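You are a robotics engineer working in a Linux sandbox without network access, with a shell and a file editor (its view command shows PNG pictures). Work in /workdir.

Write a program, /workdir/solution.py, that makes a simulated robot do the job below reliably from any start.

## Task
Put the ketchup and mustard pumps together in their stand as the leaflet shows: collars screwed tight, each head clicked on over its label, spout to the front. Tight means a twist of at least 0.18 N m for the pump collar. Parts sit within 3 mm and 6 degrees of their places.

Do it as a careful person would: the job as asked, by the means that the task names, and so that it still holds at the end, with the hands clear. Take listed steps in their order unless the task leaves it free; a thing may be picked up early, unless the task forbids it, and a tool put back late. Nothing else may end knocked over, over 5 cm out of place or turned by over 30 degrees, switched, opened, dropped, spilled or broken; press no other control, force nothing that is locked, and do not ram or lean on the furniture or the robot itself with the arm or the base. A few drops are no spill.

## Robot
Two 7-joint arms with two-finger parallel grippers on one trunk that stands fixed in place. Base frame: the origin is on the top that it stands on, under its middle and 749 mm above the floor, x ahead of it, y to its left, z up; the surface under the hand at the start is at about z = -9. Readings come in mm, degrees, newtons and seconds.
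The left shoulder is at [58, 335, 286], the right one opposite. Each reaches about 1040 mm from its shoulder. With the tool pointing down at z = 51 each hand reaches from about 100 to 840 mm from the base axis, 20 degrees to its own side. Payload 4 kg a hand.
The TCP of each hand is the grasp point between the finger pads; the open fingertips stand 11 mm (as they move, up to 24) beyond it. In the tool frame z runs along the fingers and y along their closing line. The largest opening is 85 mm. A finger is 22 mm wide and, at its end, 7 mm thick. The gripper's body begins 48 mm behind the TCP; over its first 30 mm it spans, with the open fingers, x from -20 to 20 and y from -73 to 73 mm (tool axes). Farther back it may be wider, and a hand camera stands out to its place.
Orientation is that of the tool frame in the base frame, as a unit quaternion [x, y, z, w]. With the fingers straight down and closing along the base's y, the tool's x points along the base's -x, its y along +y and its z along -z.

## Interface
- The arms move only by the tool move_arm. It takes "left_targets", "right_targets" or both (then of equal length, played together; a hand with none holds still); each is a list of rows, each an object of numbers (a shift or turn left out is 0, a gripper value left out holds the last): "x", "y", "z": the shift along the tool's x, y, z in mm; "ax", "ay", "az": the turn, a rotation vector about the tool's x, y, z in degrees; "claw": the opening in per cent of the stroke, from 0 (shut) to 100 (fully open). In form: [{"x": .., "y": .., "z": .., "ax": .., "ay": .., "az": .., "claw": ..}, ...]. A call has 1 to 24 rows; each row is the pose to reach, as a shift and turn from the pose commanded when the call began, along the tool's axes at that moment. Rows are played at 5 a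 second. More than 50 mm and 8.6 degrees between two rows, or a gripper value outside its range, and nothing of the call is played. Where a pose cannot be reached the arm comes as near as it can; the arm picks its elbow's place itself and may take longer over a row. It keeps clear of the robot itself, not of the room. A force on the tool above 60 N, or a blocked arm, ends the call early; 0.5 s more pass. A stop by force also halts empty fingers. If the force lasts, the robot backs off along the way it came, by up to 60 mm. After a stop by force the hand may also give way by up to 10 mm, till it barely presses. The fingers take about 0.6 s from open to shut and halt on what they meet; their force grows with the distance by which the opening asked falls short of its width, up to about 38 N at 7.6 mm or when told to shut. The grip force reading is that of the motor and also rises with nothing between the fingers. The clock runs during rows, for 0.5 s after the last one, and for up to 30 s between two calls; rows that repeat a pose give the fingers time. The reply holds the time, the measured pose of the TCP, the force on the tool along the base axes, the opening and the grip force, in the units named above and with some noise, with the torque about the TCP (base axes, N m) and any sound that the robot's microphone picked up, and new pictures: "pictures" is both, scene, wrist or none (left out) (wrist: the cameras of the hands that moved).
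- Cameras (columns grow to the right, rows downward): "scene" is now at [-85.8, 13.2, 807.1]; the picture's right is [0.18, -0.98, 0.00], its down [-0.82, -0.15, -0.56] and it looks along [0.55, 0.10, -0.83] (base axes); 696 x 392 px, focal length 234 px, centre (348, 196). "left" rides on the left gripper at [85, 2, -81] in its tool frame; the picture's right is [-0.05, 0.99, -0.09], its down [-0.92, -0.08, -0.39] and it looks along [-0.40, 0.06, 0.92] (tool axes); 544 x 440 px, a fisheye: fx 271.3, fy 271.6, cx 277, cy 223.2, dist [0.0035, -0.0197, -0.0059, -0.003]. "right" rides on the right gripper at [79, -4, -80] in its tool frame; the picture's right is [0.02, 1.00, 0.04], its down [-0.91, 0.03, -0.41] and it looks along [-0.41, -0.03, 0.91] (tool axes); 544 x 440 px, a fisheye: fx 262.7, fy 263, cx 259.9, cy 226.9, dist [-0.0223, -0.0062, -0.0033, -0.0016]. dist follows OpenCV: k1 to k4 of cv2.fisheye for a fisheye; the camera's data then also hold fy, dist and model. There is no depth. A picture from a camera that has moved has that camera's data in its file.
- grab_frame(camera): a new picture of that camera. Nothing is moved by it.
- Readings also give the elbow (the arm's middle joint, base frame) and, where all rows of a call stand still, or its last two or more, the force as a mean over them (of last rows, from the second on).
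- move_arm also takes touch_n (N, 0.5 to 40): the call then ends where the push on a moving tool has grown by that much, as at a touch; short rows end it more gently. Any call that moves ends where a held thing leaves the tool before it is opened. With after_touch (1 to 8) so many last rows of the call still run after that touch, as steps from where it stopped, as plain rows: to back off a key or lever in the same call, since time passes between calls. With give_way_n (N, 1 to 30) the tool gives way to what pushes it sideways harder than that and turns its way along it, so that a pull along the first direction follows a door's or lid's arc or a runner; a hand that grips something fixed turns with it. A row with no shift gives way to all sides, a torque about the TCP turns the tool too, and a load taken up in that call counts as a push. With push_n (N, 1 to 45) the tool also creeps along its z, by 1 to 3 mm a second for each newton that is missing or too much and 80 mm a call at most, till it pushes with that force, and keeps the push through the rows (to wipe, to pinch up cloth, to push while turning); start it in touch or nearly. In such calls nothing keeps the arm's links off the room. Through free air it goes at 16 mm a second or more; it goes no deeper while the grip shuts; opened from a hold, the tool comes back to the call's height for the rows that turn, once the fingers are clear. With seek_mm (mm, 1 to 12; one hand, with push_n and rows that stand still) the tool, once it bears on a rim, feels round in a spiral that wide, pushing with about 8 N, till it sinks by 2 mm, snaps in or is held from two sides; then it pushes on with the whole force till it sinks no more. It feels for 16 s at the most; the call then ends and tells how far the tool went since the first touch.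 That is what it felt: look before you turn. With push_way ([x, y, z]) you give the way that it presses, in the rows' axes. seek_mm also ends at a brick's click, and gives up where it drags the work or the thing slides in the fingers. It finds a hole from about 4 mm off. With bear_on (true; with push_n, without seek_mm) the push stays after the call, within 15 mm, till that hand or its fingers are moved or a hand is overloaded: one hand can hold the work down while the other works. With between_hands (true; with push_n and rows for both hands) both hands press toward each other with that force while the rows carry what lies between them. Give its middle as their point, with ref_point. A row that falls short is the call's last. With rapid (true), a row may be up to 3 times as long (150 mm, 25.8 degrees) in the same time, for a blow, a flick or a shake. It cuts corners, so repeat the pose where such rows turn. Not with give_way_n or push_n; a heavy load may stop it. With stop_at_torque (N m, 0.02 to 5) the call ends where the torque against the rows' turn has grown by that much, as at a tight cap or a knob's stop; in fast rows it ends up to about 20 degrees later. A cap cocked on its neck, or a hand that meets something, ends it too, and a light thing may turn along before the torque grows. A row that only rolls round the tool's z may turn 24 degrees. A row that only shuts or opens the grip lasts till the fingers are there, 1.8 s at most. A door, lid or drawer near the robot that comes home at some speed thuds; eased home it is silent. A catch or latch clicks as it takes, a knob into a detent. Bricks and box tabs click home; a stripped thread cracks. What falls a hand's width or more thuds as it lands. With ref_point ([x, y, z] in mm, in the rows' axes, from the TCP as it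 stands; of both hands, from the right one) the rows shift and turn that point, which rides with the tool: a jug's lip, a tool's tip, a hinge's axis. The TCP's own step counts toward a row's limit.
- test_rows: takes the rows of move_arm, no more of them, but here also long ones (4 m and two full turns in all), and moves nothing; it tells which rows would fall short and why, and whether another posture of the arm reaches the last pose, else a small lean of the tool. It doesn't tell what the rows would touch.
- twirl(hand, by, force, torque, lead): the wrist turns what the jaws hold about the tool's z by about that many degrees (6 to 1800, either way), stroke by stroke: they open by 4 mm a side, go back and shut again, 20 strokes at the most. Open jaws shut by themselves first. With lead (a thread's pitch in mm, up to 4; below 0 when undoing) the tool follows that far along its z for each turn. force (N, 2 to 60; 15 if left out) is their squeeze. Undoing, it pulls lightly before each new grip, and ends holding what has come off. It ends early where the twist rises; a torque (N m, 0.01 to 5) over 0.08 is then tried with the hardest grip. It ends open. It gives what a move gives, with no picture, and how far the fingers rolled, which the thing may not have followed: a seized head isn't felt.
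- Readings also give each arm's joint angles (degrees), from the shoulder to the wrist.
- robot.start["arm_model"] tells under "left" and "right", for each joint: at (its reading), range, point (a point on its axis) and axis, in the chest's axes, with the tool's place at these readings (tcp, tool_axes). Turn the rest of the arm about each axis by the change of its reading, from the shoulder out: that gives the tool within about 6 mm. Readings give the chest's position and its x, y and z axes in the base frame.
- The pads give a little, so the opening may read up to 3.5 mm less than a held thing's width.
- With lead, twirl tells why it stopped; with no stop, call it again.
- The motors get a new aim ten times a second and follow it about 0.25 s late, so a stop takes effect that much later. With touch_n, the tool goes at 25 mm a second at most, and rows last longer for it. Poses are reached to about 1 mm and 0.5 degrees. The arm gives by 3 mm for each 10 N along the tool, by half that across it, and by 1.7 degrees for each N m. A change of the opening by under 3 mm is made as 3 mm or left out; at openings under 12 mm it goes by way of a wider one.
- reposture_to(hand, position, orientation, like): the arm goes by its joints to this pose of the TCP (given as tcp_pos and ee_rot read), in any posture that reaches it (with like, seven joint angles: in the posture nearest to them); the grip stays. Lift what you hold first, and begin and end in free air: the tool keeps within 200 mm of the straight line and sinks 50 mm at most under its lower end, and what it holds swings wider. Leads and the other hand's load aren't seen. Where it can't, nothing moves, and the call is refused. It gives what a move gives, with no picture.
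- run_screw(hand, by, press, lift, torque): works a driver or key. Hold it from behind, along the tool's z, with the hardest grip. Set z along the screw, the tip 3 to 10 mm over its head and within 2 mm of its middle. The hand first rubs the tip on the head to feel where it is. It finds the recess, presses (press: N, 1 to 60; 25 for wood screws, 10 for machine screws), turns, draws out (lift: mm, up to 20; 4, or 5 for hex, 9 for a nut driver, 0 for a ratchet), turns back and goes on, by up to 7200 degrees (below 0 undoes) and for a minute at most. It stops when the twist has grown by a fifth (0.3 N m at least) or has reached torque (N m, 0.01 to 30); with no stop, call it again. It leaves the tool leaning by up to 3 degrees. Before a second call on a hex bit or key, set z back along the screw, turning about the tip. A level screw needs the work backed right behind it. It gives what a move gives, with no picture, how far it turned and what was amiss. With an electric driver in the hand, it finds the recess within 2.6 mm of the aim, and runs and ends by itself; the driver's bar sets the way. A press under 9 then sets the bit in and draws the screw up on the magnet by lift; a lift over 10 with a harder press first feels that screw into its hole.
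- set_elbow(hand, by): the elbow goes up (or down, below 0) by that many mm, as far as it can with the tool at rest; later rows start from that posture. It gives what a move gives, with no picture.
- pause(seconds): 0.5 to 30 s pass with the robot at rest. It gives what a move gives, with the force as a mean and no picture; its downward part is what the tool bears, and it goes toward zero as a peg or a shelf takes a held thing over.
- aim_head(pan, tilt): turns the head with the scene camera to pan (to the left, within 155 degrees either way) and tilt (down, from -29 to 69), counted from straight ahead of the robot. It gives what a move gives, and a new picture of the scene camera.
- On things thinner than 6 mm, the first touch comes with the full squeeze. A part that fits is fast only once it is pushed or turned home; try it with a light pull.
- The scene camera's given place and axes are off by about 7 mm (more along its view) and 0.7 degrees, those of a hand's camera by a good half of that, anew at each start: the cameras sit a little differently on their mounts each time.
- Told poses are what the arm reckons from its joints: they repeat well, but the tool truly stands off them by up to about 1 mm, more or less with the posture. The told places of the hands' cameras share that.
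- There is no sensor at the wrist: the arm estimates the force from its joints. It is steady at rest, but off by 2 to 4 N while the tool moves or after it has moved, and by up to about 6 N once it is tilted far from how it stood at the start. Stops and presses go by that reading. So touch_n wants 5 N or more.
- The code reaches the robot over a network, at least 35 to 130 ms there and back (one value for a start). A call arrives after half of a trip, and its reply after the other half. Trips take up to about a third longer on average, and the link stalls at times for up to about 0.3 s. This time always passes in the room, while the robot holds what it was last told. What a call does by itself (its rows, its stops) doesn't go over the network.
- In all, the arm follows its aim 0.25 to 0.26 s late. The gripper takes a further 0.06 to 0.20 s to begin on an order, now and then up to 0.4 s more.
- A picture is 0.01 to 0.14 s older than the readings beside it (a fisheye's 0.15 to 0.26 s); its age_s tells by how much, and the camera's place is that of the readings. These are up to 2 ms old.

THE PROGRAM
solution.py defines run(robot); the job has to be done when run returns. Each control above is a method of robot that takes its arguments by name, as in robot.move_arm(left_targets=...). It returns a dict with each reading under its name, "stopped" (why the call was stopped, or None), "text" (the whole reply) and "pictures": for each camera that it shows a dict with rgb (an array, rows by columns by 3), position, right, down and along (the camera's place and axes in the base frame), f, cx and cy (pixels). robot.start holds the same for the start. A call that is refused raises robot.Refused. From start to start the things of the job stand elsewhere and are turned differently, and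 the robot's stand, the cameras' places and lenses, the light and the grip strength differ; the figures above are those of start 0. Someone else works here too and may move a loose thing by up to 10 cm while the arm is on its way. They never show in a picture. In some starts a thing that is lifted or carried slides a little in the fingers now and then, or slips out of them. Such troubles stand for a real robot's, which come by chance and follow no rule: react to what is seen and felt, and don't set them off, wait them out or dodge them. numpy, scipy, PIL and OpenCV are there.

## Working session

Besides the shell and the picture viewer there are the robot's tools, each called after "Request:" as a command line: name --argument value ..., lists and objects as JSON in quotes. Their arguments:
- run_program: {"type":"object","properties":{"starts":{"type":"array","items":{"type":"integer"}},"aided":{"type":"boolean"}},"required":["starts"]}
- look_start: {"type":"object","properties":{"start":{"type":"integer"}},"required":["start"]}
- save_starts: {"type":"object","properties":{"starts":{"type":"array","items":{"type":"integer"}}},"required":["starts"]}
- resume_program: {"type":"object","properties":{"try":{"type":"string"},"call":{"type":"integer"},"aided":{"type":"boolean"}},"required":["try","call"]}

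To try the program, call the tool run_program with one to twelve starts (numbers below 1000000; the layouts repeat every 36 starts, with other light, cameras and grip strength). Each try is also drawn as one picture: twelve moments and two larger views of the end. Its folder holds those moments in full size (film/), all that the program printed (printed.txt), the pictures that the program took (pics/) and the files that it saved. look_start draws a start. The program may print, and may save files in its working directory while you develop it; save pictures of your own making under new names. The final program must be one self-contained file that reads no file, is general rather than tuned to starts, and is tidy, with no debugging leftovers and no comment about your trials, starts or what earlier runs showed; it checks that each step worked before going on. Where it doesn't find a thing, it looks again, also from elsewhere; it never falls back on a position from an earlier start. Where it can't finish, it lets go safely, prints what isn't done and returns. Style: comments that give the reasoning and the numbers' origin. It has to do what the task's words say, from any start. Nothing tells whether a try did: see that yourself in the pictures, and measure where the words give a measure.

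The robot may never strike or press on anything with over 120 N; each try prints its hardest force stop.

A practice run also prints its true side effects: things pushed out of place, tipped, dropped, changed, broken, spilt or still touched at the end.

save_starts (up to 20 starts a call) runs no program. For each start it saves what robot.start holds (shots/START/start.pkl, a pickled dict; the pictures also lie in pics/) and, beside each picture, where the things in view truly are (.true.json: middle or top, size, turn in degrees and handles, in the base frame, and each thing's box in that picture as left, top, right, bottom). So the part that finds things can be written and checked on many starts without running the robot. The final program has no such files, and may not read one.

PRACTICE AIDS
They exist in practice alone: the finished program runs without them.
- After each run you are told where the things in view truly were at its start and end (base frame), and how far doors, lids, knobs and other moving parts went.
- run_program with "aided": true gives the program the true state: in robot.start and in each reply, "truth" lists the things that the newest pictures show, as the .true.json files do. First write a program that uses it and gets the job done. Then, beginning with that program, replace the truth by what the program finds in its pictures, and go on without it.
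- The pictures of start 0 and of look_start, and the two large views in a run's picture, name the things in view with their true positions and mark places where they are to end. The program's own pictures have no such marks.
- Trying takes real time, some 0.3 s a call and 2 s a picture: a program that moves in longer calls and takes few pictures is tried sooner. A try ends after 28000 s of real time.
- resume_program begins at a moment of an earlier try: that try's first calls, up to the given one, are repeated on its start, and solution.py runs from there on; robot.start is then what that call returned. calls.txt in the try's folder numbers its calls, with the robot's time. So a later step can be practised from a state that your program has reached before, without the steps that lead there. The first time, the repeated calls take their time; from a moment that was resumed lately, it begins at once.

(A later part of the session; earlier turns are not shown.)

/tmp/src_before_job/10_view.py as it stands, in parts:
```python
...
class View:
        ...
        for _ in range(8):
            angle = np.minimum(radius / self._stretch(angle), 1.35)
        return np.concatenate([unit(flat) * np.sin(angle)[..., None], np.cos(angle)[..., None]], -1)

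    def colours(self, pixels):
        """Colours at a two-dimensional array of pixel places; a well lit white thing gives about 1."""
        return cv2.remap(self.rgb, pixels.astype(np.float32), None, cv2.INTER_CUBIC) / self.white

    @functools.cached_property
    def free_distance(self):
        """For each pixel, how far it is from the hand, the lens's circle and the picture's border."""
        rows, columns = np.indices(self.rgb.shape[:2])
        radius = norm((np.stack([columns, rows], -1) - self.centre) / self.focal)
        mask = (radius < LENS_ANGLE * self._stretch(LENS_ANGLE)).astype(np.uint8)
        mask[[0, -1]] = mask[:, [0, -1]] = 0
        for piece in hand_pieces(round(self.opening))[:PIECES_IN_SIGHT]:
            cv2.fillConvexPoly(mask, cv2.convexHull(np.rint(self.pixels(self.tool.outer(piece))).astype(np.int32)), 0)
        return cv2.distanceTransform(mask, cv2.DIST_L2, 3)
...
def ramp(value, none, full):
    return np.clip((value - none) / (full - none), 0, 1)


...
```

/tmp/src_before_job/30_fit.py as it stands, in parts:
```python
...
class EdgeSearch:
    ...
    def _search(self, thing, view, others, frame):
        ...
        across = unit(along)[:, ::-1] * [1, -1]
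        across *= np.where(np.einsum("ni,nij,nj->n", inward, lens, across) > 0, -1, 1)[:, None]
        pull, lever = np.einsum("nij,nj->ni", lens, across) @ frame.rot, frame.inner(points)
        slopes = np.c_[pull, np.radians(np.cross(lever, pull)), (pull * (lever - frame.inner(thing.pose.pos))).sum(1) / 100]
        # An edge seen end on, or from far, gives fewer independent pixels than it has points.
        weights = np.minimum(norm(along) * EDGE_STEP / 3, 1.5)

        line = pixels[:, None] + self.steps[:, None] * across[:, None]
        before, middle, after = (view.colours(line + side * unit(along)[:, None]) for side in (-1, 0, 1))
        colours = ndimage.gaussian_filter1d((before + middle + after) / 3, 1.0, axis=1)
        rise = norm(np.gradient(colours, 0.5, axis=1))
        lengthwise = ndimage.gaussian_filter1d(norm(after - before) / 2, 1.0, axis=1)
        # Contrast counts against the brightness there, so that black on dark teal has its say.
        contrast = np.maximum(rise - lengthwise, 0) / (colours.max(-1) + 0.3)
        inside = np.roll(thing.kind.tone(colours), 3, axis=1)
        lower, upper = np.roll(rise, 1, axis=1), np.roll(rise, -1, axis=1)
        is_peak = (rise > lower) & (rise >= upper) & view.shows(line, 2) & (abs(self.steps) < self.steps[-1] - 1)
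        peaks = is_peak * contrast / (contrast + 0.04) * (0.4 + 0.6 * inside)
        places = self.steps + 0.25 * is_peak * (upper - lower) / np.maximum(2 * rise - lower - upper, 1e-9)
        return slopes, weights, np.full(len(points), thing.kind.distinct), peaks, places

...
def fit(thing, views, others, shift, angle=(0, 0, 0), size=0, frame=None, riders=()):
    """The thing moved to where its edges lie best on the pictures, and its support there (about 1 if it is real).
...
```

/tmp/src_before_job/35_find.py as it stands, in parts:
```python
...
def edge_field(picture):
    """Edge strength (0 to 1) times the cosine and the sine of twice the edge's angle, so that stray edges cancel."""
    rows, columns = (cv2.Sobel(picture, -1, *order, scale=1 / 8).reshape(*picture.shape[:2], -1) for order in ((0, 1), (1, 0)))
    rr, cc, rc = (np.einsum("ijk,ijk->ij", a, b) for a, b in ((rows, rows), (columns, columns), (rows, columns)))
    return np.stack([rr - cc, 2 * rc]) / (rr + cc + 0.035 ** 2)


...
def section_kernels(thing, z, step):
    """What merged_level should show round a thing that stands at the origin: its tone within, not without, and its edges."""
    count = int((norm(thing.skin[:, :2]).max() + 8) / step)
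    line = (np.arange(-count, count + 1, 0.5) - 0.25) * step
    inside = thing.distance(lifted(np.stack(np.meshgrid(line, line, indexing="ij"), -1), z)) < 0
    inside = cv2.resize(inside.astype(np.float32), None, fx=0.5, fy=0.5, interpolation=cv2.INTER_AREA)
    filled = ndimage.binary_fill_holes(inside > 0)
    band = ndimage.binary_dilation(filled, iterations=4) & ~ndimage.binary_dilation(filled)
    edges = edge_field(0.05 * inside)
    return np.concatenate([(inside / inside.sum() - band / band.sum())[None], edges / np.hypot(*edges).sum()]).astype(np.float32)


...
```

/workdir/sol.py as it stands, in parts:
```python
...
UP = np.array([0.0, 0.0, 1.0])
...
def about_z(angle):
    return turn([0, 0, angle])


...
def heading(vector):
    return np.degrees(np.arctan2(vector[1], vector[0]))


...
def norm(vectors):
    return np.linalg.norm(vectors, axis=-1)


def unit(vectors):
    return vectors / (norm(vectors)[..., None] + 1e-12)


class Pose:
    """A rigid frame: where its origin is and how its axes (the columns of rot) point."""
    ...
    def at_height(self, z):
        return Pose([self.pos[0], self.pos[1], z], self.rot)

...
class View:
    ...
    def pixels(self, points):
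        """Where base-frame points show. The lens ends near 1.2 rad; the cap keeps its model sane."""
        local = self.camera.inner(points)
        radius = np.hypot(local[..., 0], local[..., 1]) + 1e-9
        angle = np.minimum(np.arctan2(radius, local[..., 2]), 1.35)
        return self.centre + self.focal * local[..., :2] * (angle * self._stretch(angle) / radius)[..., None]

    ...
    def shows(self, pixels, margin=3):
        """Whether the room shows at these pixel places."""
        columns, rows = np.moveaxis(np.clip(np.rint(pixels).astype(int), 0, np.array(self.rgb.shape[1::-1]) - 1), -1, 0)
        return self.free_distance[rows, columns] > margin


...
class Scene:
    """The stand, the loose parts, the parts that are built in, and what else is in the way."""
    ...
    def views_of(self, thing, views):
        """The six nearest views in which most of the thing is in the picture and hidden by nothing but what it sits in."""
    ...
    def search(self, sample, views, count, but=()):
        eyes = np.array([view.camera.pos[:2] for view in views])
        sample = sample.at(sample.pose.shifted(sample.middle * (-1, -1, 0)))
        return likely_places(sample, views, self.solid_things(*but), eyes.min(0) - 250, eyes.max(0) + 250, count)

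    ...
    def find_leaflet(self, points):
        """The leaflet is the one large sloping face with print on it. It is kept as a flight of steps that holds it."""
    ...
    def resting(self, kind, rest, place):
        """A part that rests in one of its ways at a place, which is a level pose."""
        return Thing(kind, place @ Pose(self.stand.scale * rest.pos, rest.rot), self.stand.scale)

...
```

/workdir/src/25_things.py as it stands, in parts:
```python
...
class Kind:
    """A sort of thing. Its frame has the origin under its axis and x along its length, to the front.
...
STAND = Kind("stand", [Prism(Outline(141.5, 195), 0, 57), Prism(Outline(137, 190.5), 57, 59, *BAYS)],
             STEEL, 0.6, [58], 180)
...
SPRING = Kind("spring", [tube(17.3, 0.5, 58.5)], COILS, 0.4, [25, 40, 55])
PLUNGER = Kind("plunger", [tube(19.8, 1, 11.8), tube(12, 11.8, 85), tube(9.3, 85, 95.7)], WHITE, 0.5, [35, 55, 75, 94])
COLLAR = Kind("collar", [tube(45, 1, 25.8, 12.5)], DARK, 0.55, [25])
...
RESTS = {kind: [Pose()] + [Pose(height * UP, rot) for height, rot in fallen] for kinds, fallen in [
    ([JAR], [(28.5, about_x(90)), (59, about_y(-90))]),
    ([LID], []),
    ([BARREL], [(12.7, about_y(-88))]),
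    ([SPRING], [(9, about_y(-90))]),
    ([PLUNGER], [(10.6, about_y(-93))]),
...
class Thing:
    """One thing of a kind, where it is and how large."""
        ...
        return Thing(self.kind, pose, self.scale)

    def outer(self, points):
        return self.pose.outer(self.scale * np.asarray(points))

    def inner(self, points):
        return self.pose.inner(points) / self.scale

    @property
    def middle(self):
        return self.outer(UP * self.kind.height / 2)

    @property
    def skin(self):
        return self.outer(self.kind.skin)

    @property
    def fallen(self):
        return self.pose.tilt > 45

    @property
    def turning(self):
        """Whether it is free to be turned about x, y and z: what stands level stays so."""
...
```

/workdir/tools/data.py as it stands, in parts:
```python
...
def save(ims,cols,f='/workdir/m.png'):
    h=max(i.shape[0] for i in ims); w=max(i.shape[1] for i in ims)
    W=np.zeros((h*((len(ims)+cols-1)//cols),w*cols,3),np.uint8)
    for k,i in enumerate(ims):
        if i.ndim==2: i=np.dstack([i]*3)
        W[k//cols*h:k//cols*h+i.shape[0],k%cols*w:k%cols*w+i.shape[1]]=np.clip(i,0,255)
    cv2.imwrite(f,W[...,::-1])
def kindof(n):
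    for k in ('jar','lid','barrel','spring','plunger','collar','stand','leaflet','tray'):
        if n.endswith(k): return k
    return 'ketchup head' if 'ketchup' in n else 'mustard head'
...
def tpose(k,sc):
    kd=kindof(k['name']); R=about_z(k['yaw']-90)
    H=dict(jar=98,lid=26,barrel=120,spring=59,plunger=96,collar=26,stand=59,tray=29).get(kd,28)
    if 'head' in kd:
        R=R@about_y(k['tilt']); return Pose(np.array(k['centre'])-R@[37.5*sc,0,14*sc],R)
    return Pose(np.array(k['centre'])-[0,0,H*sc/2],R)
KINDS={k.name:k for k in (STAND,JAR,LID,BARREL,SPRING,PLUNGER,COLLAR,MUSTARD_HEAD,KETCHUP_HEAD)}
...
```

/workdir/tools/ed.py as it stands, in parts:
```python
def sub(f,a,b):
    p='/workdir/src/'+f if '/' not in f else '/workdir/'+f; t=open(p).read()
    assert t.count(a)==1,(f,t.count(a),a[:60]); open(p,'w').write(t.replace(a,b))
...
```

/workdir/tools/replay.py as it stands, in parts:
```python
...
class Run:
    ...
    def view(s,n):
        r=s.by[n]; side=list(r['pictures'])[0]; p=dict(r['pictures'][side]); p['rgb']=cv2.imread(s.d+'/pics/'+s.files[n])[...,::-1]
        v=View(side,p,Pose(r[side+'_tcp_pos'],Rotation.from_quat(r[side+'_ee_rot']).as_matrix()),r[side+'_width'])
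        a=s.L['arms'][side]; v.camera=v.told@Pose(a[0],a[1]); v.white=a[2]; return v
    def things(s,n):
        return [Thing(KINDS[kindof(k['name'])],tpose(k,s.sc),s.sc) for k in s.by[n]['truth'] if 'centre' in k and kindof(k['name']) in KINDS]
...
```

```bash
cd /workdir; for s in 38 44; do echo == $s; grep -E "^[0-9]+ .*pictures|DROP|PLAN|SETBACK|spring x1|credible spring \[\(|PUT" runs/023_start$s/log.txt | awk '/^[0-9]/{t=$2;n=$1;next}{print n,t,$0}' | sed -n '/DROP /,$p' | grep -v "PLAN jar\|PLAN lid" | sed 's/  */ /g' | cut -c1-150 | head -48; done
```

```text
== 38
174 235.4 DROP lid
174 235.4 SETBACK harness drop
200 260.9 credible spring [(([728., 477., 1.]), 90, (0.87)), (([728., 457., 1.]), 91, (0.88)), (([727., 491., -0.]), 90, (0.89)), (([728., 443., 1.]),
272 343.5 PLAN barrel left ketchup head cost 0.0 lean 0/0 width 33 open 47
281 356.5 SETBACK a spring beside the barrel has moved
295 369.7 credible spring [(([391., 391., 10.]), 90, (0.69)), (([390., 391., 10.]), 90, (0.57)), (([390., 415., 11.]), 90, (0.76)), (([389., 415., 10.
295 369.7 PLAN barrel left ketchup head cost 0.0 lean 0/0 width 33 open 47
303 381.7 DROP barrel
303 381.7 SETBACK harness drop
329 407.2 PLAN barrel left ketchup head cost 0.2 lean 0/0 width 33 open 47
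363 452.1 PLAN barrel left mustard head cost 6.6 lean 40/48 width 33 open 47
398 495.4 PLAN spring left mustard head cost 0.3 lean 0/0 width 18 open 32
403 504.2 spring x1 1.14 moved [ 1.2 -0.2 0. ] err [1. 0.6 1.4] yaw -0.0 tilt 0.0/0
403 504.2 spring x1 1.15 moved [ 0. 0. -0.1] err [1. 0.6 1.3] yaw -0.0 tilt 0.0/0
406 506.8 spring x1 0.84 moved [-2.7 1.3 0. ] err [-1.6 1.9 1.3] yaw -0.0 tilt 0.0/0
406 506.8 spring x1 0.83 moved [ 0. 0. -0.1] err [-1.6 1.9 1.2] yaw -0.0 tilt 0.0/0
406 506.8 DROP spring
406 506.8 SETBACK harness drop
432 531.9 credible spring [(([480., 333., 2.]), 91, (0.59)), (([737., 57., 3.]), 90, (0.59)), (([737., 72., 2.]), 89, (0.6)), (([386., 445., 6.]), 90,
432 531.9 PLAN spring left mustard head cost 6.4 lean 57/32 width 18 open 32
437 545.6 spring x1 0.65 moved [ 0.9 0.3 -0. ] err [263.3 296.5 -3.3] yaw 0.0 tilt 89.3/78
437 545.6 spring x1 0.65 moved [0. 0. 0.] err [263.3 296.6 -3.3] yaw 0.0 tilt 89.2/78
440 548.4 spring x1 0.63 moved [1.6 0.2 0. ] err [264.9 296.8 -3.3] yaw 0.0 tilt 89.3/78
440 548.4 spring x1 0.50 moved [-0.1 0. -0. ] err [264.8 296.8 -3.3] yaw 0.0 tilt 89.3/78
440 548.4 SETBACK the spring is not where it should be
455 568.0 credible spring [(([478., 332., 4.]), 88, (0.65)), (([479., 333., 3.]), 83, (0.59)), (([386., 443., 6.]), 90, (0.7)), (([387., 443., 8.]), 9
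455 568.0 PLAN spring right ketchup head cost 8.1 lean 51/40 width 18 open 32
464 589.6 spring x1 0.49 moved [-4.5 0.3 0. ] err [-99.4 173.8 2.4] yaw 0.0 tilt 90.6/78
464 589.6 SETBACK the spring is not where it should be
464 589.6 SETBACK it found no way there; nothing moved
464 589.6 SETBACK it found no way there; nothing moved
464 589.6 SETBACK it found no way there; nothing moved
464 589.6 SETBACK it found no way there; nothing moved
464 589.6 SETBACK it found no way there; nothing moved
== 44
180 268.7 DROP lid
180 268.7 SETBACK harness drop
274 371.9 PLAN barrel right ketchup head cost 0.0 lean 0/0 width 32 open 46
308 411.1 PLAN barrel left mustard head cost 0.0 lean 0/0 width 32 open 46
346 456.7 PLAN spring left ketchup head cost 0.0 lean 0/0 width 17 open 31
351 462.3 spring x1 0.91 moved [-0.2 -0.3 0. ] err [-0.6 0.3 0.9] yaw -0.0 tilt 0.0/0
351 462.3 spring x1 0.91 moved [-0. 0. -0.] err [-0.7 0.3 0.9] yaw -0.0 tilt 0.0/0
354 465.0 spring x1 1.01 moved [ 0.1 -0.5 0. ] err [-0.5 -0.2 0.9] yaw -0.0 tilt 0.0/0
354 465.0 spring x1 0.99 moved [ 0.1 0.1 -0.3] err [-0.5 -0.1 0.6] yaw -0.0 tilt 0.0/0
354 465.0 DROP spring
354 465.0 SETBACK harness drop
380 490.6 credible spring [(([180., 222., 5.]), 91, (0.63)), (([179., 221., 5.]), 91, (0.52)), (([272., 299., 5.]), 90, (0.69)), (([272., 299., 5.]), 
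380 490.6 PLAN spring left mustard head cost 0.1 lean 0/0 width 17 open 31
385 500.3 spring x1 1.16 moved [-0. -0.1 0. ] err [-0.3 0.8 -1.3] yaw -0.0 tilt 0.0/0
385 500.3 spring x1 1.16 moved [-0. -0. -0.] err [-0.3 0.8 -1.3] yaw -0.0 tilt 0.0/0
388 503.0 spring x1 1.07 moved [-0.8 -0.2 0. ] err [-1. 0.6 -1.3] yaw -0.0 tilt 0.0/0
388 503.0 spring x1 1.10 moved [ 0.3 0.1 -0. ] err [-0.7 0.6 -1.3] yaw -0.0 tilt 0.0/0
413 530.2 PLAN spring left ketchup head cost 11.7 lean 44/48 width 17 open 31
418 536.7 spring x1 0.49 moved [-0.3 0.7 0. ] err [-154.9 306.6 -37.1] yaw -0.0 tilt 90.3/0
418 536.7 SETBACK the spring is not where it should be
433 552.4 PLAN spring left ketchup head cost 17.7 lean 44/48 width 17 open 31
438 560.9 spring x1 0.52 moved [-0.4 0.5 0. ] err [-155.1 306.4 -37.1] yaw -0.0 tilt 90.3/0
438 560.9 spring x1 0.52 moved [ 0. 0. -0.] err [-155.1 306.5 -37.1] yaw -0.0 tilt 90.4/0
441 563.8 spring x1 0.51 moved [-2.5 1.5 0. ] err [-157.6 307.9 -37.1] yaw -0.0 tilt 89.8/0
441 563.8 spring x1 0.40 moved [-0.1 -0.5 -0.2] err [-157.7 307.4 -37.3] yaw -0.0 tilt 89.7/0
441 563.8 SETBACK the spring is not where it should be
456 580.2 PLAN spring left ketchup head cost 24.1 lean 44/48 width 17 open 31
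461 588.6 spring x1 0.51 moved [ 0.6 -1.2 0. ] err [-156.9 306.7 -37.1] yaw -0.0 tilt 89.7/0
461 588.6 spring x1 0.51 moved [-0.1 -0.1 0. ] err [-157. 306.6 -37.1] yaw -0.0 tilt 89.6/0
464 591.5 spring x1 0.49 moved [-1.5 0.5 0. ] err [-158.6 307.1 -37.1] yaw -0.0 tilt 89.6/0
464 591.5 SETBACK the spring is not where it should be
479 607.9 PLAN spring left ketchup head cost 29.9 lean 44/48 width 17 open 31
484 616.4 spring x1 0.55 moved [ 0.4 -0.6 0. ] err [-156.6 306. -37.1] yaw -0.0 tilt 89.5/0
484 616.4 spring x1 0.54 moved [ 0. 0. -0.] err [-156.6 306. -37.1] yaw -0.0 tilt 89.5/0
487 619.3 spring x1 0.51 moved [-0.6 1.3 -0. ] err [-157.2 307.3 -37.1] yaw -0.0 tilt 90.2/0
487 619.3 spring x1 0.48 moved [ 0.4 -0.1 -0.3] err [-156.9 307.2 -37.4] yaw -0.0 tilt 90.4/0
487 619.3 SETBACK the spring is not where it should be
502 636.0 PLAN spring left ketchup head cost 36.0 lean 44/48 width 17 open 31
507 644.4 spring x1 0.55 moved [ 1.5 -1.5 0. ] err [-155.7 305.8 -37.1] yaw -0.0 tilt 90.3/0
507 644.4 spring x1 0.56 moved [ 0.1 0. -0. ] err [-155.6 305.9 -37.2] yaw -0.0 tilt 90.3/0
510 647.3 spring x1 0.50 moved [-1.5 2.3 0. ] err [-157.1 308.1 -37.2] yaw -0.0 tilt 90.4/0
510 647.3 SETBACK the spring is not where it should be
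525 663.8 PLAN spring right None cost 6.8 lean 0/90 width 17 open 31
534 681.0 spring x1 0.46 moved [0.4 0.7 0. ] err [-155.3 306.6 -37.2] yaw -0.0 tilt 90.3/0
534 681.0 SETBACK the spring is not where it should be
552 703.9 PLAN spring left None cost 7.9 lean 20/70 width 17 open 31
557 712.8 spring x1 0.49 moved [-0.3 0.5 0. ] err [-155.9 306.4 -37.2] yaw -0.0 tilt 90.2/0
557 712.8 SETBACK the spring is not where it should be
```

```bash
cd /workdir; cat tools/replay.py; cat src/20_shapes.py; for s in 39 42; do echo == $s; grep -E "^[0-9]+ .*pictures|DROP|PLAN|SETBACK|spring x1|PUT" runs/023_start$s/log.txt | awk '/^[0-9]/{t=$2;n=$1;next}{print n,$0}' | sed -n '/DROP spring/,$p' | sed 's/  */ /g' | awk '!(/x1/ && $1==p){print} {p=(/x1/)?$1:0}' | cut -c1-130 | head -36; done
```

```text
from data import *
import os,re
class Run:
    def __init__(s,d):
        s.d='/workdir/runs/'+d; s.L=pickle.load(open(s.d+'/log.pkl','rb'))
        s.pics=[(n,k,r) for n,name,k,r in s.L['calls'] if r.get('pictures')]
        fs=sorted([f for f in os.listdir(s.d+'/pics') if f.endswith('.png') and not f.startswith('000')],key=lambda f:int(f.split('_')[0]))
        s.files=dict(zip([p[0] for p in s.pics],fs[-len(s.pics):])); s.by={n:r for n,name,k,r in s.L['calls']}
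        s.sc=next(f[5] for f in s.L['fits']) if s.L.get('fits') else 1; s.ns=[p[0] for p in s.pics]
    def view(s,n):
        r=s.by[n]; side=list(r['pictures'])[0]; p=dict(r['pictures'][side]); p['rgb']=cv2.imread(s.d+'/pics/'+s.files[n])[...,::-1]
        v=View(side,p,Pose(r[side+'_tcp_pos'],Rotation.from_quat(r[side+'_ee_rot']).as_matrix()),r[side+'_width'])
        a=s.L['arms'][side]; v.camera=v.told@Pose(a[0],a[1]); v.white=a[2]; return v
    def things(s,n):
        return [Thing(KINDS[kindof(k['name'])],tpose(k,s.sc),s.sc) for k in s.by[n]['truth'] if 'centre' in k and kindof(k['name']) in KINDS]
    def fits(s,n): return [(f[2],Thing(KINDS[f[1]],Pose(f[3],f[4]),f[5])) for f in s.L['fits'] if f[0]==n]
# ---------------------------------------------------------------- shapes

EDGE_STEP = 3.0     # mm between the points that stand for an edge: about three pixels


class Outline:
    """A rectangle with round corners, in plan; given one size only, a circle."""

    def __init__(self, length, width=None, corner=0.3, at=(0, 0)):
        self.radius = length / 2 if width is None else corner
        self.half = np.array([length, width or length]) / 2
        self.at = np.array(at, float)
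        angles = np.radians(np.arange(2.5, 360, 5))
        outward = np.stack([np.cos(angles), np.sin(angles)], -1)
        self.corners = self.at + np.sign(outward) * (self.half - self.radius) + self.radius * outward
        loop = np.vstack([self.corners, self.corners[:1]])
        self.points, self.tangents = spread_along(loop, min(EDGE_STEP, length / 6))

    def distance(self, points):
        """Distance in plan, below 0 inside."""
        beyond = abs(points[..., :2] - self.at) - self.half + self.radius
        x, y = beyond[..., 0], beyond[..., 1]
        return np.hypot(np.maximum(x, 0), np.maximum(y, 0)) + np.minimum(np.maximum(x, y), 0) - self.radius


def spread_along(line, step):
    """Evenly spread points on a line of straight pieces, and the line's direction at each."""
    run = np.r_[0, np.cumsum(norm(np.diff(line, axis=0)))]
    count = max(round(run[-1] / step), 1)
    places = (np.arange(count) + 0.5) * run[-1] / count
    behind, ahead = (np.stack([np.interp(places + d, run, axis) for axis in np.transpose(line)], -1) for d in (-.2, .2))
    return (behind + ahead) / 2, unit(ahead - behind)


def lifted(plan, z):
    return np.concatenate([plan, np.broadcast_to(z, plan.shape[:-1])[..., None]], -1)


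class Prism:
    """An outline drawn up from one height to another, with holes in its top."""

    def __init__(self, outline, bottom, top, *holes):
        self.outline, self.bottom, self.top, self.holes = outline, bottom, top, holes
        self.rims = np.vstack([lifted(outline.points, z) for z in (bottom, top)])

    def distance(self, points):
        plan = np.max([self.outline.distance(points)] + [-hole.distance(points) for hole in self.holes], 0)
        rise = np.maximum(points[..., 2] - self.top, self.bottom - points[..., 2])
        return np.hypot(np.maximum(plan, 0), np.maximum(rise, 0)) + np.minimum(np.maximum(plan, rise), 0)

    def edges(self, eye):
        """The rims and the two flanks seen from eye, each as points, directions, and the way into the material."""
        found = []
        for outline, sense in [(self.outline, 1)] + [(hole, -1) for hole in self.holes]:
            tangents = lifted(outline.tangents, 0)
            found.append((lifted(outline.points, self.top), tangents, sense * np.cross(UP, tangents)))
        found.append((lifted(self.outline.points, self.bottom), found[0][1], UP))
        if self.outline.distance(eye) > 0:
            middle, sight = self.outline.at - eye[:2], self.outline.corners - eye[:2]
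            aside = np.arctan2(sight @ [-middle[1], middle[0]], sight @ middle)
            for foot in self.outline.corners[[aside.argmin(), aside.argmax()]]:
                points, tangents = spread_along([[*foot, self.bottom], [*foot, self.top]], EDGE_STEP)
                found.append((points, tangents, lifted(unit(self.outline.at - foot), 0)))
        return found

    def hides(self, eye, points):
        """Which points lie behind the prism: a sight is tried at its two levels and where it is nearest."""
        sight = eye - points + 1e-9
        levels = (np.array([[self.bottom + 0.3], [self.top - 0.3]]) - points[:, 2]) / sight[:, 2]
        enter, leave = np.clip(np.sort(levels, 0), 0, 1)
        nearest = ((self.outline.at - points[:, :2]) * sight[:, :2]).sum(1) / (sight[:, :2] ** 2).sum(1)
        shares = np.stack([enter, leave, np.clip(nearest, enter, leave), np.minimum(enter + 0.02, leave)])
        passed = points + shares[..., None] * sight
        hidden = (leave > enter) & (self.outline.distance(passed).min(0) < -0.3)
        for hole in self.holes:
            hidden &= hole.distance(passed[:2]).max(0) > 0
        return hidden


class Wire:
    """A round rod bent along a line; what shows of it are its two flanks."""

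    def __init__(self, line, thickness):
        self.points, self.tangents = spread_along(line, EDGE_STEP)
        self.radius = thickness / 2

    def edges(self, eye):
        aside = unit(np.cross(self.tangents, eye - self.points))
        return [(self.points + sense * self.radius * aside, self.tangents, -sense * aside) for sense in (1, -1)]
== 39
328 DROP spring
328 SETBACK harness drop
354 PLAN spring right ketchup head cost 2.5 lean 16/16 width 17 open 31
359 spring x1 0.94 moved [-0.9 0.4 0. ] err [-0.6 0.4 2.1] yaw -0.0 tilt 0.0/0
362 spring x1 0.87 moved [ 0.3 -0.5 0. ] err [-0.4 -0. 2. ] yaw -0.0 tilt 0.0/0
387 PLAN spring left mustard head cost 12.2 lean 37/56 width 17 open 31
398 spring x1 0.61 moved [-0.7 0.6 0. ] err [186.9 24. -35.1] yaw -0.0 tilt 89.9/0
401 spring x1 0.42 moved [-1. 0.6 0. ] err [185.8 24.6 -35.1] yaw -0.0 tilt 90.0/0
401 SETBACK the spring is not where it should be
416 SETBACK no spring is in sight and in reach
428 PLAN spring right None cost 0.2 lean 1/90 width 16 open 30
437 spring x1 0.48 moved [-1. -0.7 -0. ] err [-0.5 0.8 0.8] yaw -0.0 tilt 90.4/90
437 SETBACK the spring is not where it should be
451 PLAN spring left mustard head cost 12.4 lean 36/56 width 17 open 31
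460 spring x1 0.56 moved [-0.2 0.6 -0. ] err [146.8 -22.1 -35.6] yaw -0.0 tilt 89.4/0
463 spring x1 0.43 moved [-1.1 0.9 -0. ] err [145.7 -21.2 -35.6] yaw -0.0 tilt 89.7/0
463 SETBACK the spring is not where it should be
478 PLAN spring right None cost 2.6 lean 20/110 width 16 open 30
485 spring x1 0.66 moved [-1. -0.4 0. ] err [-0.3 1. -0.2] yaw 0.0 tilt 88.2/90
488 spring x1 0.80 moved [-0.9 -0.9 0. ] err [-1.2 0. -0.2] yaw -0.0 tilt 89.7/90
488 SETBACK the spring lay so that it has to be put down and gripped anew
488 PUT ASIDE spring [ 606.8 -424. 3.7] tilt 90 lean 20
530 SETBACK no spring is in sight and in reach
542 PLAN spring right mustard head cost 12.0 lean 34/56 width 17 open 31
547 spring x1 0.48 moved [ 0.6 -0.2 0. ] err [199.9 36.5 -34.9] yaw -0.0 tilt 89.7/0
547 SETBACK the spring is not where it should be
561 PLAN spring left mustard head cost 9.7 lean 34/56 width 17 open 31
570 spring x1 0.36 moved [-0.9 -0.9 0. ] err [-29. 130.5 5.5] yaw -0.0 tilt 89.7/90
570 SETBACK the spring is not where it should be
== 42
421 DROP spring
421 SETBACK harness drop
447 PLAN spring right ketchup head cost 0.1 lean 0/0 width 17 open 31
454 spring x1 1.06 moved [-0. 0.7 0. ] err [-0.4 1.5 1.2] yaw 0.0 tilt 0.0/0
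457 spring x1 1.04 moved [ 0. -0.2 0. ] err [-0.4 1.3 1.2] yaw 0.0 tilt 0.0/0
490 PLAN spring left mustard head cost 6.6 lean 42/48 width 17 open 31
499 spring x1 0.60 moved [4.2 0.4 0. ] err [235.5 189. -37.9] yaw -0.0 tilt 89.7/0
502 spring x1 0.82 moved [3.6 0.6 0. ] err [239.2 189.6 -37.9] yaw -0.0 tilt 89.6/0
502 SETBACK the fingers missed the spring
522 PLAN spring right mustard head cost 11.8 lean 38/56 width 17 open 31
529 spring x1 0.48 moved [-0.2 -0.1 0. ] err [236.1 162.3 -41.5] yaw -0.0 tilt 91.5/0
529 SETBACK the spring is not where it should be
626 SETBACK no spring is in sight and in reach
638 PLAN spring right None cost 0.3 lean 1/90 width 16 open 30
643 spring x1 0.09 moved [0.1 0.2 0. ] err [ 124.8 -545.4 -32.5] yaw 0.0 tilt 88.6/0
643 SETBACK the spring is not where it should be
739 SETBACK no spring is in sight and in reach
836 SETBACK no spring is in sight and in reach
851 PLAN spring right mustard head cost 12.0 lean 43/48 width 17 open 31
856 spring x1 0.63 moved [ 4.6 -0.6 0. ] err [ 269.7 -303.3 -36.8] yaw -0.0 tilt 89.6/0
859 spring x1 0.52 moved [-0. -0.5 0. ] err [ 269.7 -304. -36.8] yaw -0.0 tilt 90.7/0
859 SETBACK the fingers missed the spring
961 SETBACK no spring is in sight and in reach
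```

```bash
cd /workdir; cat > /tmp/a.py <<'E'
import sys; sys.path.insert(0,'/workdir/tools')
from replay import *
ims=[]
for s in (37,38,39,40,42):
    R=Run(f'023_start{s}'); got=[]
    for n in R.ns:
        for k in R.by[n]['truth']:
            if 'spring' in k['name'] and 'centre' in k and k['tilt']>45 and k['centre'][2]>-50:
                side=list(R.by[n]['pictures'])[0]; d=norm(np.array(R.by[n]['pictures'][side]['position'])-k['centre']); got.append((d,n,k))
    got.sort(key=lambda g:g[0]); c=0; last=0
    for d,n,k in got:
        v=R.view(n); p=v.pixels(np.array(k['centre'],float))
        if not v.shows(p,12) or d<last+25: continue
        last=d; print(s,n,round(d),k['centre'],k['tilt'],k['yaw'],k['size'])
        r=int(45*270/d); kk=220/(2*r)
        ims.append(cv2.warpAffine(v.rgb,np.array([[kk,0,110-kk*p[0]],[0,kk,110-kk*p[1]]]),(220,220),flags=cv2.INTER_CUBIC)); c+=1
        if c==5: break
save(ims,7)
E
python3 /tmp/a.py | head -30
```

```text
37 403 165 [446.0, 164.0, 5.0] 90 87.0 [18.0, 18.0, 60.0]
37 400 231 [446.0, 164.0, 5.0] 90 87.0 [18.0, 18.0, 60.0]
37 368 311 [446.0, 164.0, 5.0] 90 87.0 [18.0, 18.0, 60.0]
37 380 336 [446.0, 164.0, 5.0] 90 87.0 [18.0, 18.0, 60.0]
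37 371 368 [446.0, 164.0, 5.0] 90 87.0 [18.0, 18.0, 60.0]
38 423 394 [482.0, 333.0, 7.0] 78 122.0 [18.0, 18.0, 60.0]
38 432 428 [482.0, 333.0, 7.0] 78 122.0 [18.0, 18.0, 60.0]
38 449 497 [482.0, 333.0, 7.0] 78 122.0 [18.0, 18.0, 60.0]
39 488 166 [494.0, -297.0, 2.0] 90 -55.0 [17.0, 17.0, 56.0]
39 485 256 [494.0, -297.0, 2.0] 90 -55.0 [17.0, 17.0, 56.0]
39 570 312 [608.0, -426.0, 2.0] 90 -120.0 [17.0, 17.0, 56.0]
39 460 343 [494.0, -297.0, 2.0] 90 -55.0 [17.0, 17.0, 56.0]
39 398 382 [494.0, -297.0, 2.0] 90 -55.0 [17.0, 17.0, 56.0]
40 557 150 [472.0, 228.0, 206.0] 178 -85.0 [17.0, 17.0, 56.0]
40 543 227 [393.0, -54.0, -1.0] 90 -156.0 [17.0, 17.0, 56.0]
40 640 252 [472.0, 224.0, 39.0] 180 -85.0 [17.0, 17.0, 56.0]
40 522 278 [393.0, -54.0, -1.0] 90 -156.0 [17.0, 17.0, 56.0]
40 769 303 [473.0, 223.0, 39.0] 180 -84.0 [17.0, 17.0, 56.0]
42 487 392 [372.0, 206.0, 8.0] 90 2.0 [17.0, 17.0, 56.0]
42 795 418 [372.0, 206.0, 8.0] 90 2.0 [17.0, 17.0, 56.0]
42 695 443 [372.0, 206.0, 8.0] 90 2.0 [17.0, 17.0, 56.0]
42 513 469 [372.0, 206.0, 8.0] 90 2.0 [17.0, 17.0, 56.0]
42 848 495 [372.0, 206.0, 8.0] 90 2.0 [17.0, 17.0, 56.0]
```

View /workdir/m.png

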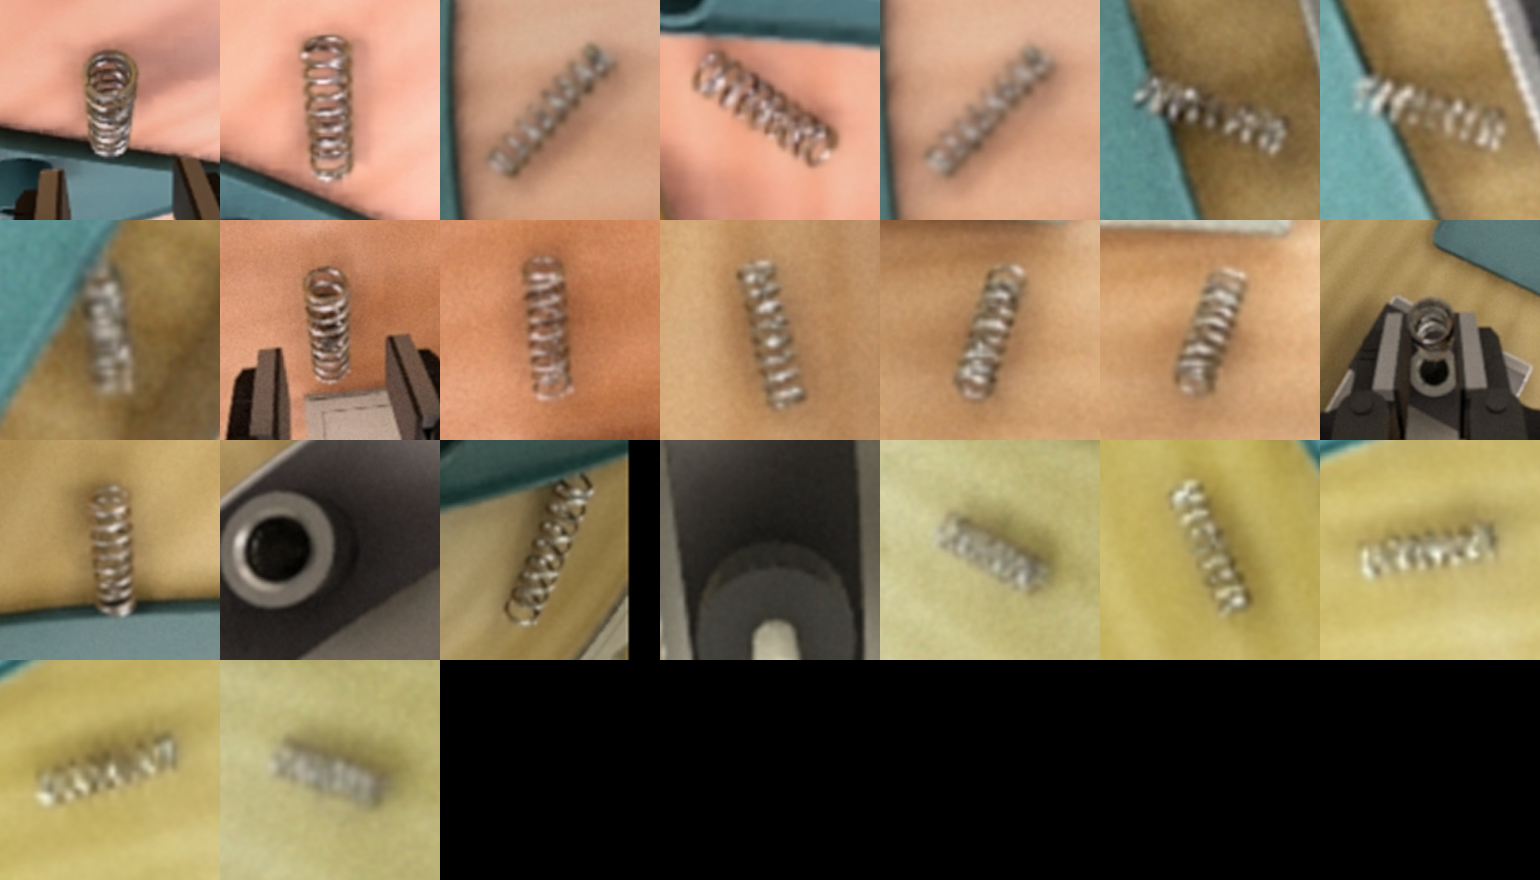

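```bash
cd /workdir; cat tools/findtest.py; grep -E "DROP|PLAN|SETBACK|PUT" runs/023_start40/log.txt | grep -B1 -A2 "SETBACK" | cut -c1-110 | head -30
```

```text
import sys; sys.path.insert(0,'/workdir/tools')
from data import *
from multiprocessing import Pool
cv2.setNumThreads(1)
def one(d):
    t0=time.time(); v,T,tr=world(d); S=Scene(); S.find_stand(v); S.find_leaflet(crossings(v,*matched_rays(v))); S.find_parts(v); t1=time.time(); S.find_trays(v)
    e=[(min([norm(p.middle-t.middle) for t in T if t.kind is p.kind]+[999]),p.kind.name) for p in S.loose+[S.stand]]
    te=[min([norm((p.middle-t['centre'])[:2]) for t in tr if 'tray' in t['name']]) for p in S.trays]
    import copyreg
    D=dict(stand=(S.stand.pose.pos,S.stand.pose.rot,S.stand.scale),bays=[BAYS.index(S.bays[h]) for h in HEADS],loose=[(p.kind.name,p.pose.pos,p.pose.rot) for p in S.loose],trays=[(p.pose.pos,p.pose.rot) for p in S.trays],sockets=[(list(SOCKETS.values()).index(p.kind),p.pose.pos,p.pose.rot) for p in S.sockets],leaflet=S.leaflet)
    pickle.dump(D,open(d+'/scene.pkl','wb'))
    return f'{d} missing {[k.name for k in PARTS if S.missing(k)]} worst {max(e)[0]:.1f} {max(e)[1]} trays {np.round(te,1)} sockets {len(S.sockets)} leaflet {len(S.leaflet)} places {len(S.free_places())} {t1-t0:.0f}+{time.time()-t1:.0f}s'
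with Pool(2) as p:
    for o in p.imap(one,sys.argv[1:] or sorted(glob.glob('runs/011_*'))): print(o,flush=True)
    DROP jar
    SETBACK harness drop
    PLAN jar right ketchup head cost 0.5 lean 0/0 width 55 open 69
    PLAN jar left mustard head cost 0.2 lean 0/0 width 55 open 69
--
    DROP barrel
    SETBACK harness drop
    PLAN barrel left mustard head cost 0.1 lean 0/0 width 32 open 46
    SETBACK the left arm did not get through: stopped in row 5 (left hand): the held thing left the tool; the 
    PLAN barrel left mustard head cost 0.1 lean 0/0 width 32 open 46
    PLAN barrel left ketchup head cost 8.6 lean 40/48 width 32 open 46
--
    DROP spring
    SETBACK harness drop
    PLAN spring left ketchup head cost 0.1 lean 0/0 width 17 open 31
    PLAN spring left None cost 6.4 lean 1/90 width 17 open 31
    SETBACK the spring is not where it should be
    PLAN spring right mustard head cost 6.5 lean 40/48 width 17 open 31
    PLAN plunger right ketchup head cost 0.1 lean 0/0 width 11 open 25
    DROP plunger
    SETBACK harness drop
    PLAN plunger right ketchup head cost 0.1 lean 0/0 width 11 open 25
    PLAN plunger left mustard head cost 0.0 lean 0/0 width 11 open 25
```

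```bash
cd /workdir/tools && python3 - <<'E'
from ed import *
sub('30_fit.py','''        before, middle, after = (view.colours(line + side * unit(along)[:, None]) for side in (-1, 0, 1))
        colours = ndimage.gaussian_filter1d((before + middle + after) / 3, 1.0, axis=1)
''','''        before, middle, after = (view.colours(line + side * unit(along)[:, None]) for side in (-1, 0, 1))
        if thing.ribbed:
            before = middle = after = view.ribs(line, thing.pose.rot[:, 2] @ lens[:, None] * COIL_PITCH)
        colours = ndimage.gaussian_filter1d((before + middle + after) / 3, 1.0, axis=1)
''')
sub('30_fit.py','''        inside = np.roll(thing.kind.tone(colours), 3, axis=1)
''','''        inside = 0.4 + 0.6 * np.roll(thing.kind.tone(colours), 3, axis=1)
        if thing.ribbed:    # stripes within, and none without
            within, without = (np.roll(colours.max(-1), steps, axis=1) for steps in (3, -4))
            inside = ramp(within / (without + 0.03), 1, 2.5)
''')
sub('30_fit.py','(0.4 + 0.6 * inside)','inside')
sub('10_view.py','''    @functools.cached_property
    def free_distance''','''    def ribs(self, pixels, stride):
        """In place of the colours: how much they waver within a stride (in pixels), both ahead and behind."""
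        colours = np.array([self.colours(pixels + share * stride) for share in np.linspace(-1, 1, 15)])
        wavering = abs(np.diff(colours, axis=0))
        return np.minimum(wavering[:7].sum(0), wavering[7:].sum(0))

    @functools.cached_property
    def free_distance''')
sub('25_things.py','''PLUNGER = Kind(''','''COIL_PITCH = 7.5
PLUNGER = Kind(''')
sub('25_things.py','''    @property
    def turning(self):''','''    @property
    def ribbed(self):
        """A fallen spring shows no rims, and its flanks are ragged: it is known by its stripes."""
        return self.kind is SPRING and self.fallen

    @property
    def turning(self):''')
sub('35_find.py','''    edges = edge_field(0.05 * inside)
    return np.concatenate([(inside / inside.sum() - band / band.sum())[None], edges / np.hypot(*edges).sum()]).astype(np.float32)
''','''    blob, edges = inside / inside.sum() - band / band.sum(), edge_field(0.05 * inside)
    if thing.ribbed:
        edges = np.multiply.outer(about_z(2 * heading(thing.pose.rot[:, 2]))[:2, 0], blob)
    return np.concatenate([blob[None], edges / np.hypot(*edges).sum()]).astype(np.float32)
''')
E
cd ..; tools/build.sh; cat > tools/fallen.py <<'E'
# fallen.py kind run:firstpic-lastpic ... : searches for fallen parts in logged views; prints supports of true and false finds
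import sys; sys.path.insert(0,'/workdir/tools')
from replay import *
from multiprocessing import Pool
cv2.setNumThreads(1)
def one(a):
    d,_,rg=a.partition(':'); R=Run(d); lo,hi=map(int,(rg or '0-0').split('-')); ns=[n for n in R.ns if lo<=n<=hi] if rg else R.ns[:26]
    V=[R.view(n) for n in ns]; tt={(k['name'],tuple(np.round(np.array(k['centre'])/3))):k for n in ns for k in R.by[n]['truth'] if 'centre' in k}.values()
    S=Scene(); T=[Thing(KINDS[kindof(k['name'])],tpose(k,R.sc),R.sc) for k in tt if kindof(k['name']) in KINDS and k['tilt']<45]
    S.stand=next((t for t in T if t.kind is STAND),None) or next(t for n in R.ns for t in R.things(n) if t.kind is STAND); S.loose=[t for t in T if t.kind is not STAND]
    for t in tt:
        if 'leaflet' in t['name']:
            F=Pose(t['centre'],about_z(t['yaw']-90)).at_height(S.floor); S.find_leaflet(F.outer([(t['size'][1]/2-z/2,y,z) for y in np.linspace(-175,175,20) for z in range(30,200,20)]))
    out=f'{a} {len(V)}v'
    for name in sys.argv[1].split(','):
      kind=next(k for n,k in KINDS.items() if name in n); true=[k for k in tt if kindof(k['name'])==kind.name and 45<k['tilt']<135]; good=[];bad=[]; t0=time.time()
      for rest in RESTS[kind][1:]:
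        for i,g in enumerate(S.search(S.resting(kind,rest,Pose((S.floor+2)*UP)),V,10 if kind.radius<15 else 5)):
            sh=S.views_of(g,V)
            if len(sh)<2: continue
            f,s=fit(g,sh,S.things(),(2,2,4),3*g.turning); e=min([norm(f.middle-k['centre']) for k in true]+[999])
            (good if e<30 else bad).append((round(float(s),2),i,round(float(e),1)) if e<30 else (round(float(s),2),*f.middle.astype(int).tolist()))
      out+=f' | {name[:4]} {len(true)} {good or ""} false {max(bad,default="")}'
    return out
with Pool(2) as p:
    for o in p.imap(one,sys.argv[2:]): print(o,flush=True)
E
for s in 37 38 39 40 42 44; do grep -E "^[0-9]+ .*pictures|SETBACK|PLAN" runs/023_start$s/log.txt | awk -v s=$s '/^[0-9]/{if(on){if(!a)a=$1;b=$1};next} {if(on&&a)printf "023_start%s:%s-%s ",s,a,b; on=/SETBACK/; a=0}'; echo; done
```

```text
023_start37:327-336 023_start37:386-395 
023_start38:191-200 023_start38:286-295 023_start38:320-329 023_start38:423-432 023_start38:446-455 
023_start39:345-354 023_start39:407-416 023_start39:419-428 023_start39:442-451 023_start39:469-478 023_start39:509-530 023_start39:533-542 023_start39:552-561 
023_start40:116-125 023_start40:328-337 023_start40:357-366 023_start40:472-481 023_start40:527-536 023_start40:599-608 
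023_start42:116-125 023_start42:228-237 023_start42:332-341 023_start42:438-447 023_start42:513-522 023_start42:535-626 023_start42:629-638 023_start42:648-739 023_start42:742-836 023_start42:842-851 023_start42:870-961 
023_start44:197-206 023_start44:371-380 023_start44:424-433 023_start44:447-456 023_start44:470-479 023_start44:493-502 023_start44:516-525 023_start44:543-552 023_start44:562-571 
```

```bash
cd /workdir; time python3 tools/fallen.py spring 023_start37:327-336 023_start37:386-395 023_start38:423-432 023_start38:446-455 023_start39:345-354 023_start39:407-416 023_start39:419-428 023_start39:442-451 023_start39:509-530 023_start40:472-481 023_start40:527-536 023_start42:438-447 023_start42:513-522 023_start42:535-626 023_start44:371-380 023_start44:424-433 2>&1 | tail -20 | cut -c1-170
```

```text
023_start37:327-336 4v | spri 1 [(1.51, 3, 2.0), (1.43, 8, 0.8)] false (0.35, 99, 329, 2)
023_start37:386-395 4v | spri 1 [(1.51, 1, 0.9), (0.97, 2, 11.6)] false (0.35, 626, 160, 8)
023_start38:423-432 4v | spri 1 [(0.93, 0, 4.3), (0.74, 7, 5.1)] false (0.05, 323, 22, 3)
023_start38:446-455 4v | spri 1 [(0.32, 5, 12.6), (0.19, 6, 16.0)] false (0.06, 994, 657, 2)
023_start39:345-354 4v | spri 1 [(0.91, 1, 2.1), (0.7, 5, 6.6)] false (0.04, 705, 5, 4)
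023_start39:407-416 4v | spri 1 [(1.09, 0, 2.4), (0.94, 1, 4.1), (0.75, 2, 19.6), (0.57, 6, 21.9)] false (0.01, 904, 235, 4)
023_start39:419-428 4v | spri 1 [(1.03, 0, 2.9), (0.97, 2, 2.8), (0.5, 5, 22.3)] false (0.08, 277, 247, 7)
023_start39:442-451 4v | spri 1 [(0.85, 0, 2.6), (0.91, 3, 2.8), (0.44, 5, 21.6)] false (0.42, 681, -134, 12)
023_start39:509-530 8v | spri 1 [(0.6, 0, 7.5), (0.59, 3, 5.4), (0.46, 5, 20.5), (0.39, 7, 25.2)] false 
023_start40:472-481 4v | spri 1 [(1.18, 0, 3.1), (1.06, 1, 7.8), (0.69, 2, 18.6), (0.55, 4, 24.2), (0.17, 7, 25.8)] false (0.48, 380, -25, -3)
023_start40:527-536 4v | spri 1 [(0.92, 6, 6.1)] false (0.31, 260, -100, 9)
023_start42:438-447 4v | spri 1 [(1.18, 0, 3.0), (1.18, 1, 1.6), (0.51, 2, 21.2), (0.69, 3, 19.4)] false (0.03, 718, 202, 9)
023_start42:513-522 4v | spri 1 [(1.21, 0, 1.6), (1.16, 1, 1.0), (0.66, 2, 24.0)] false 
023_start42:535-626 30v | spri 1 [(1.19, 1, 1.5), (0.91, 5, 6.8)] false (0.26, 32, 28, 8)
023_start44:371-380 4v | spri 1  false (0.09, 171, 110, 8)
023_start44:424-433 4v | spri 1  false (0.0, 262, 592, 4)
real	0m13.714s
user	0m25.572s
sys	0m0.418s
```

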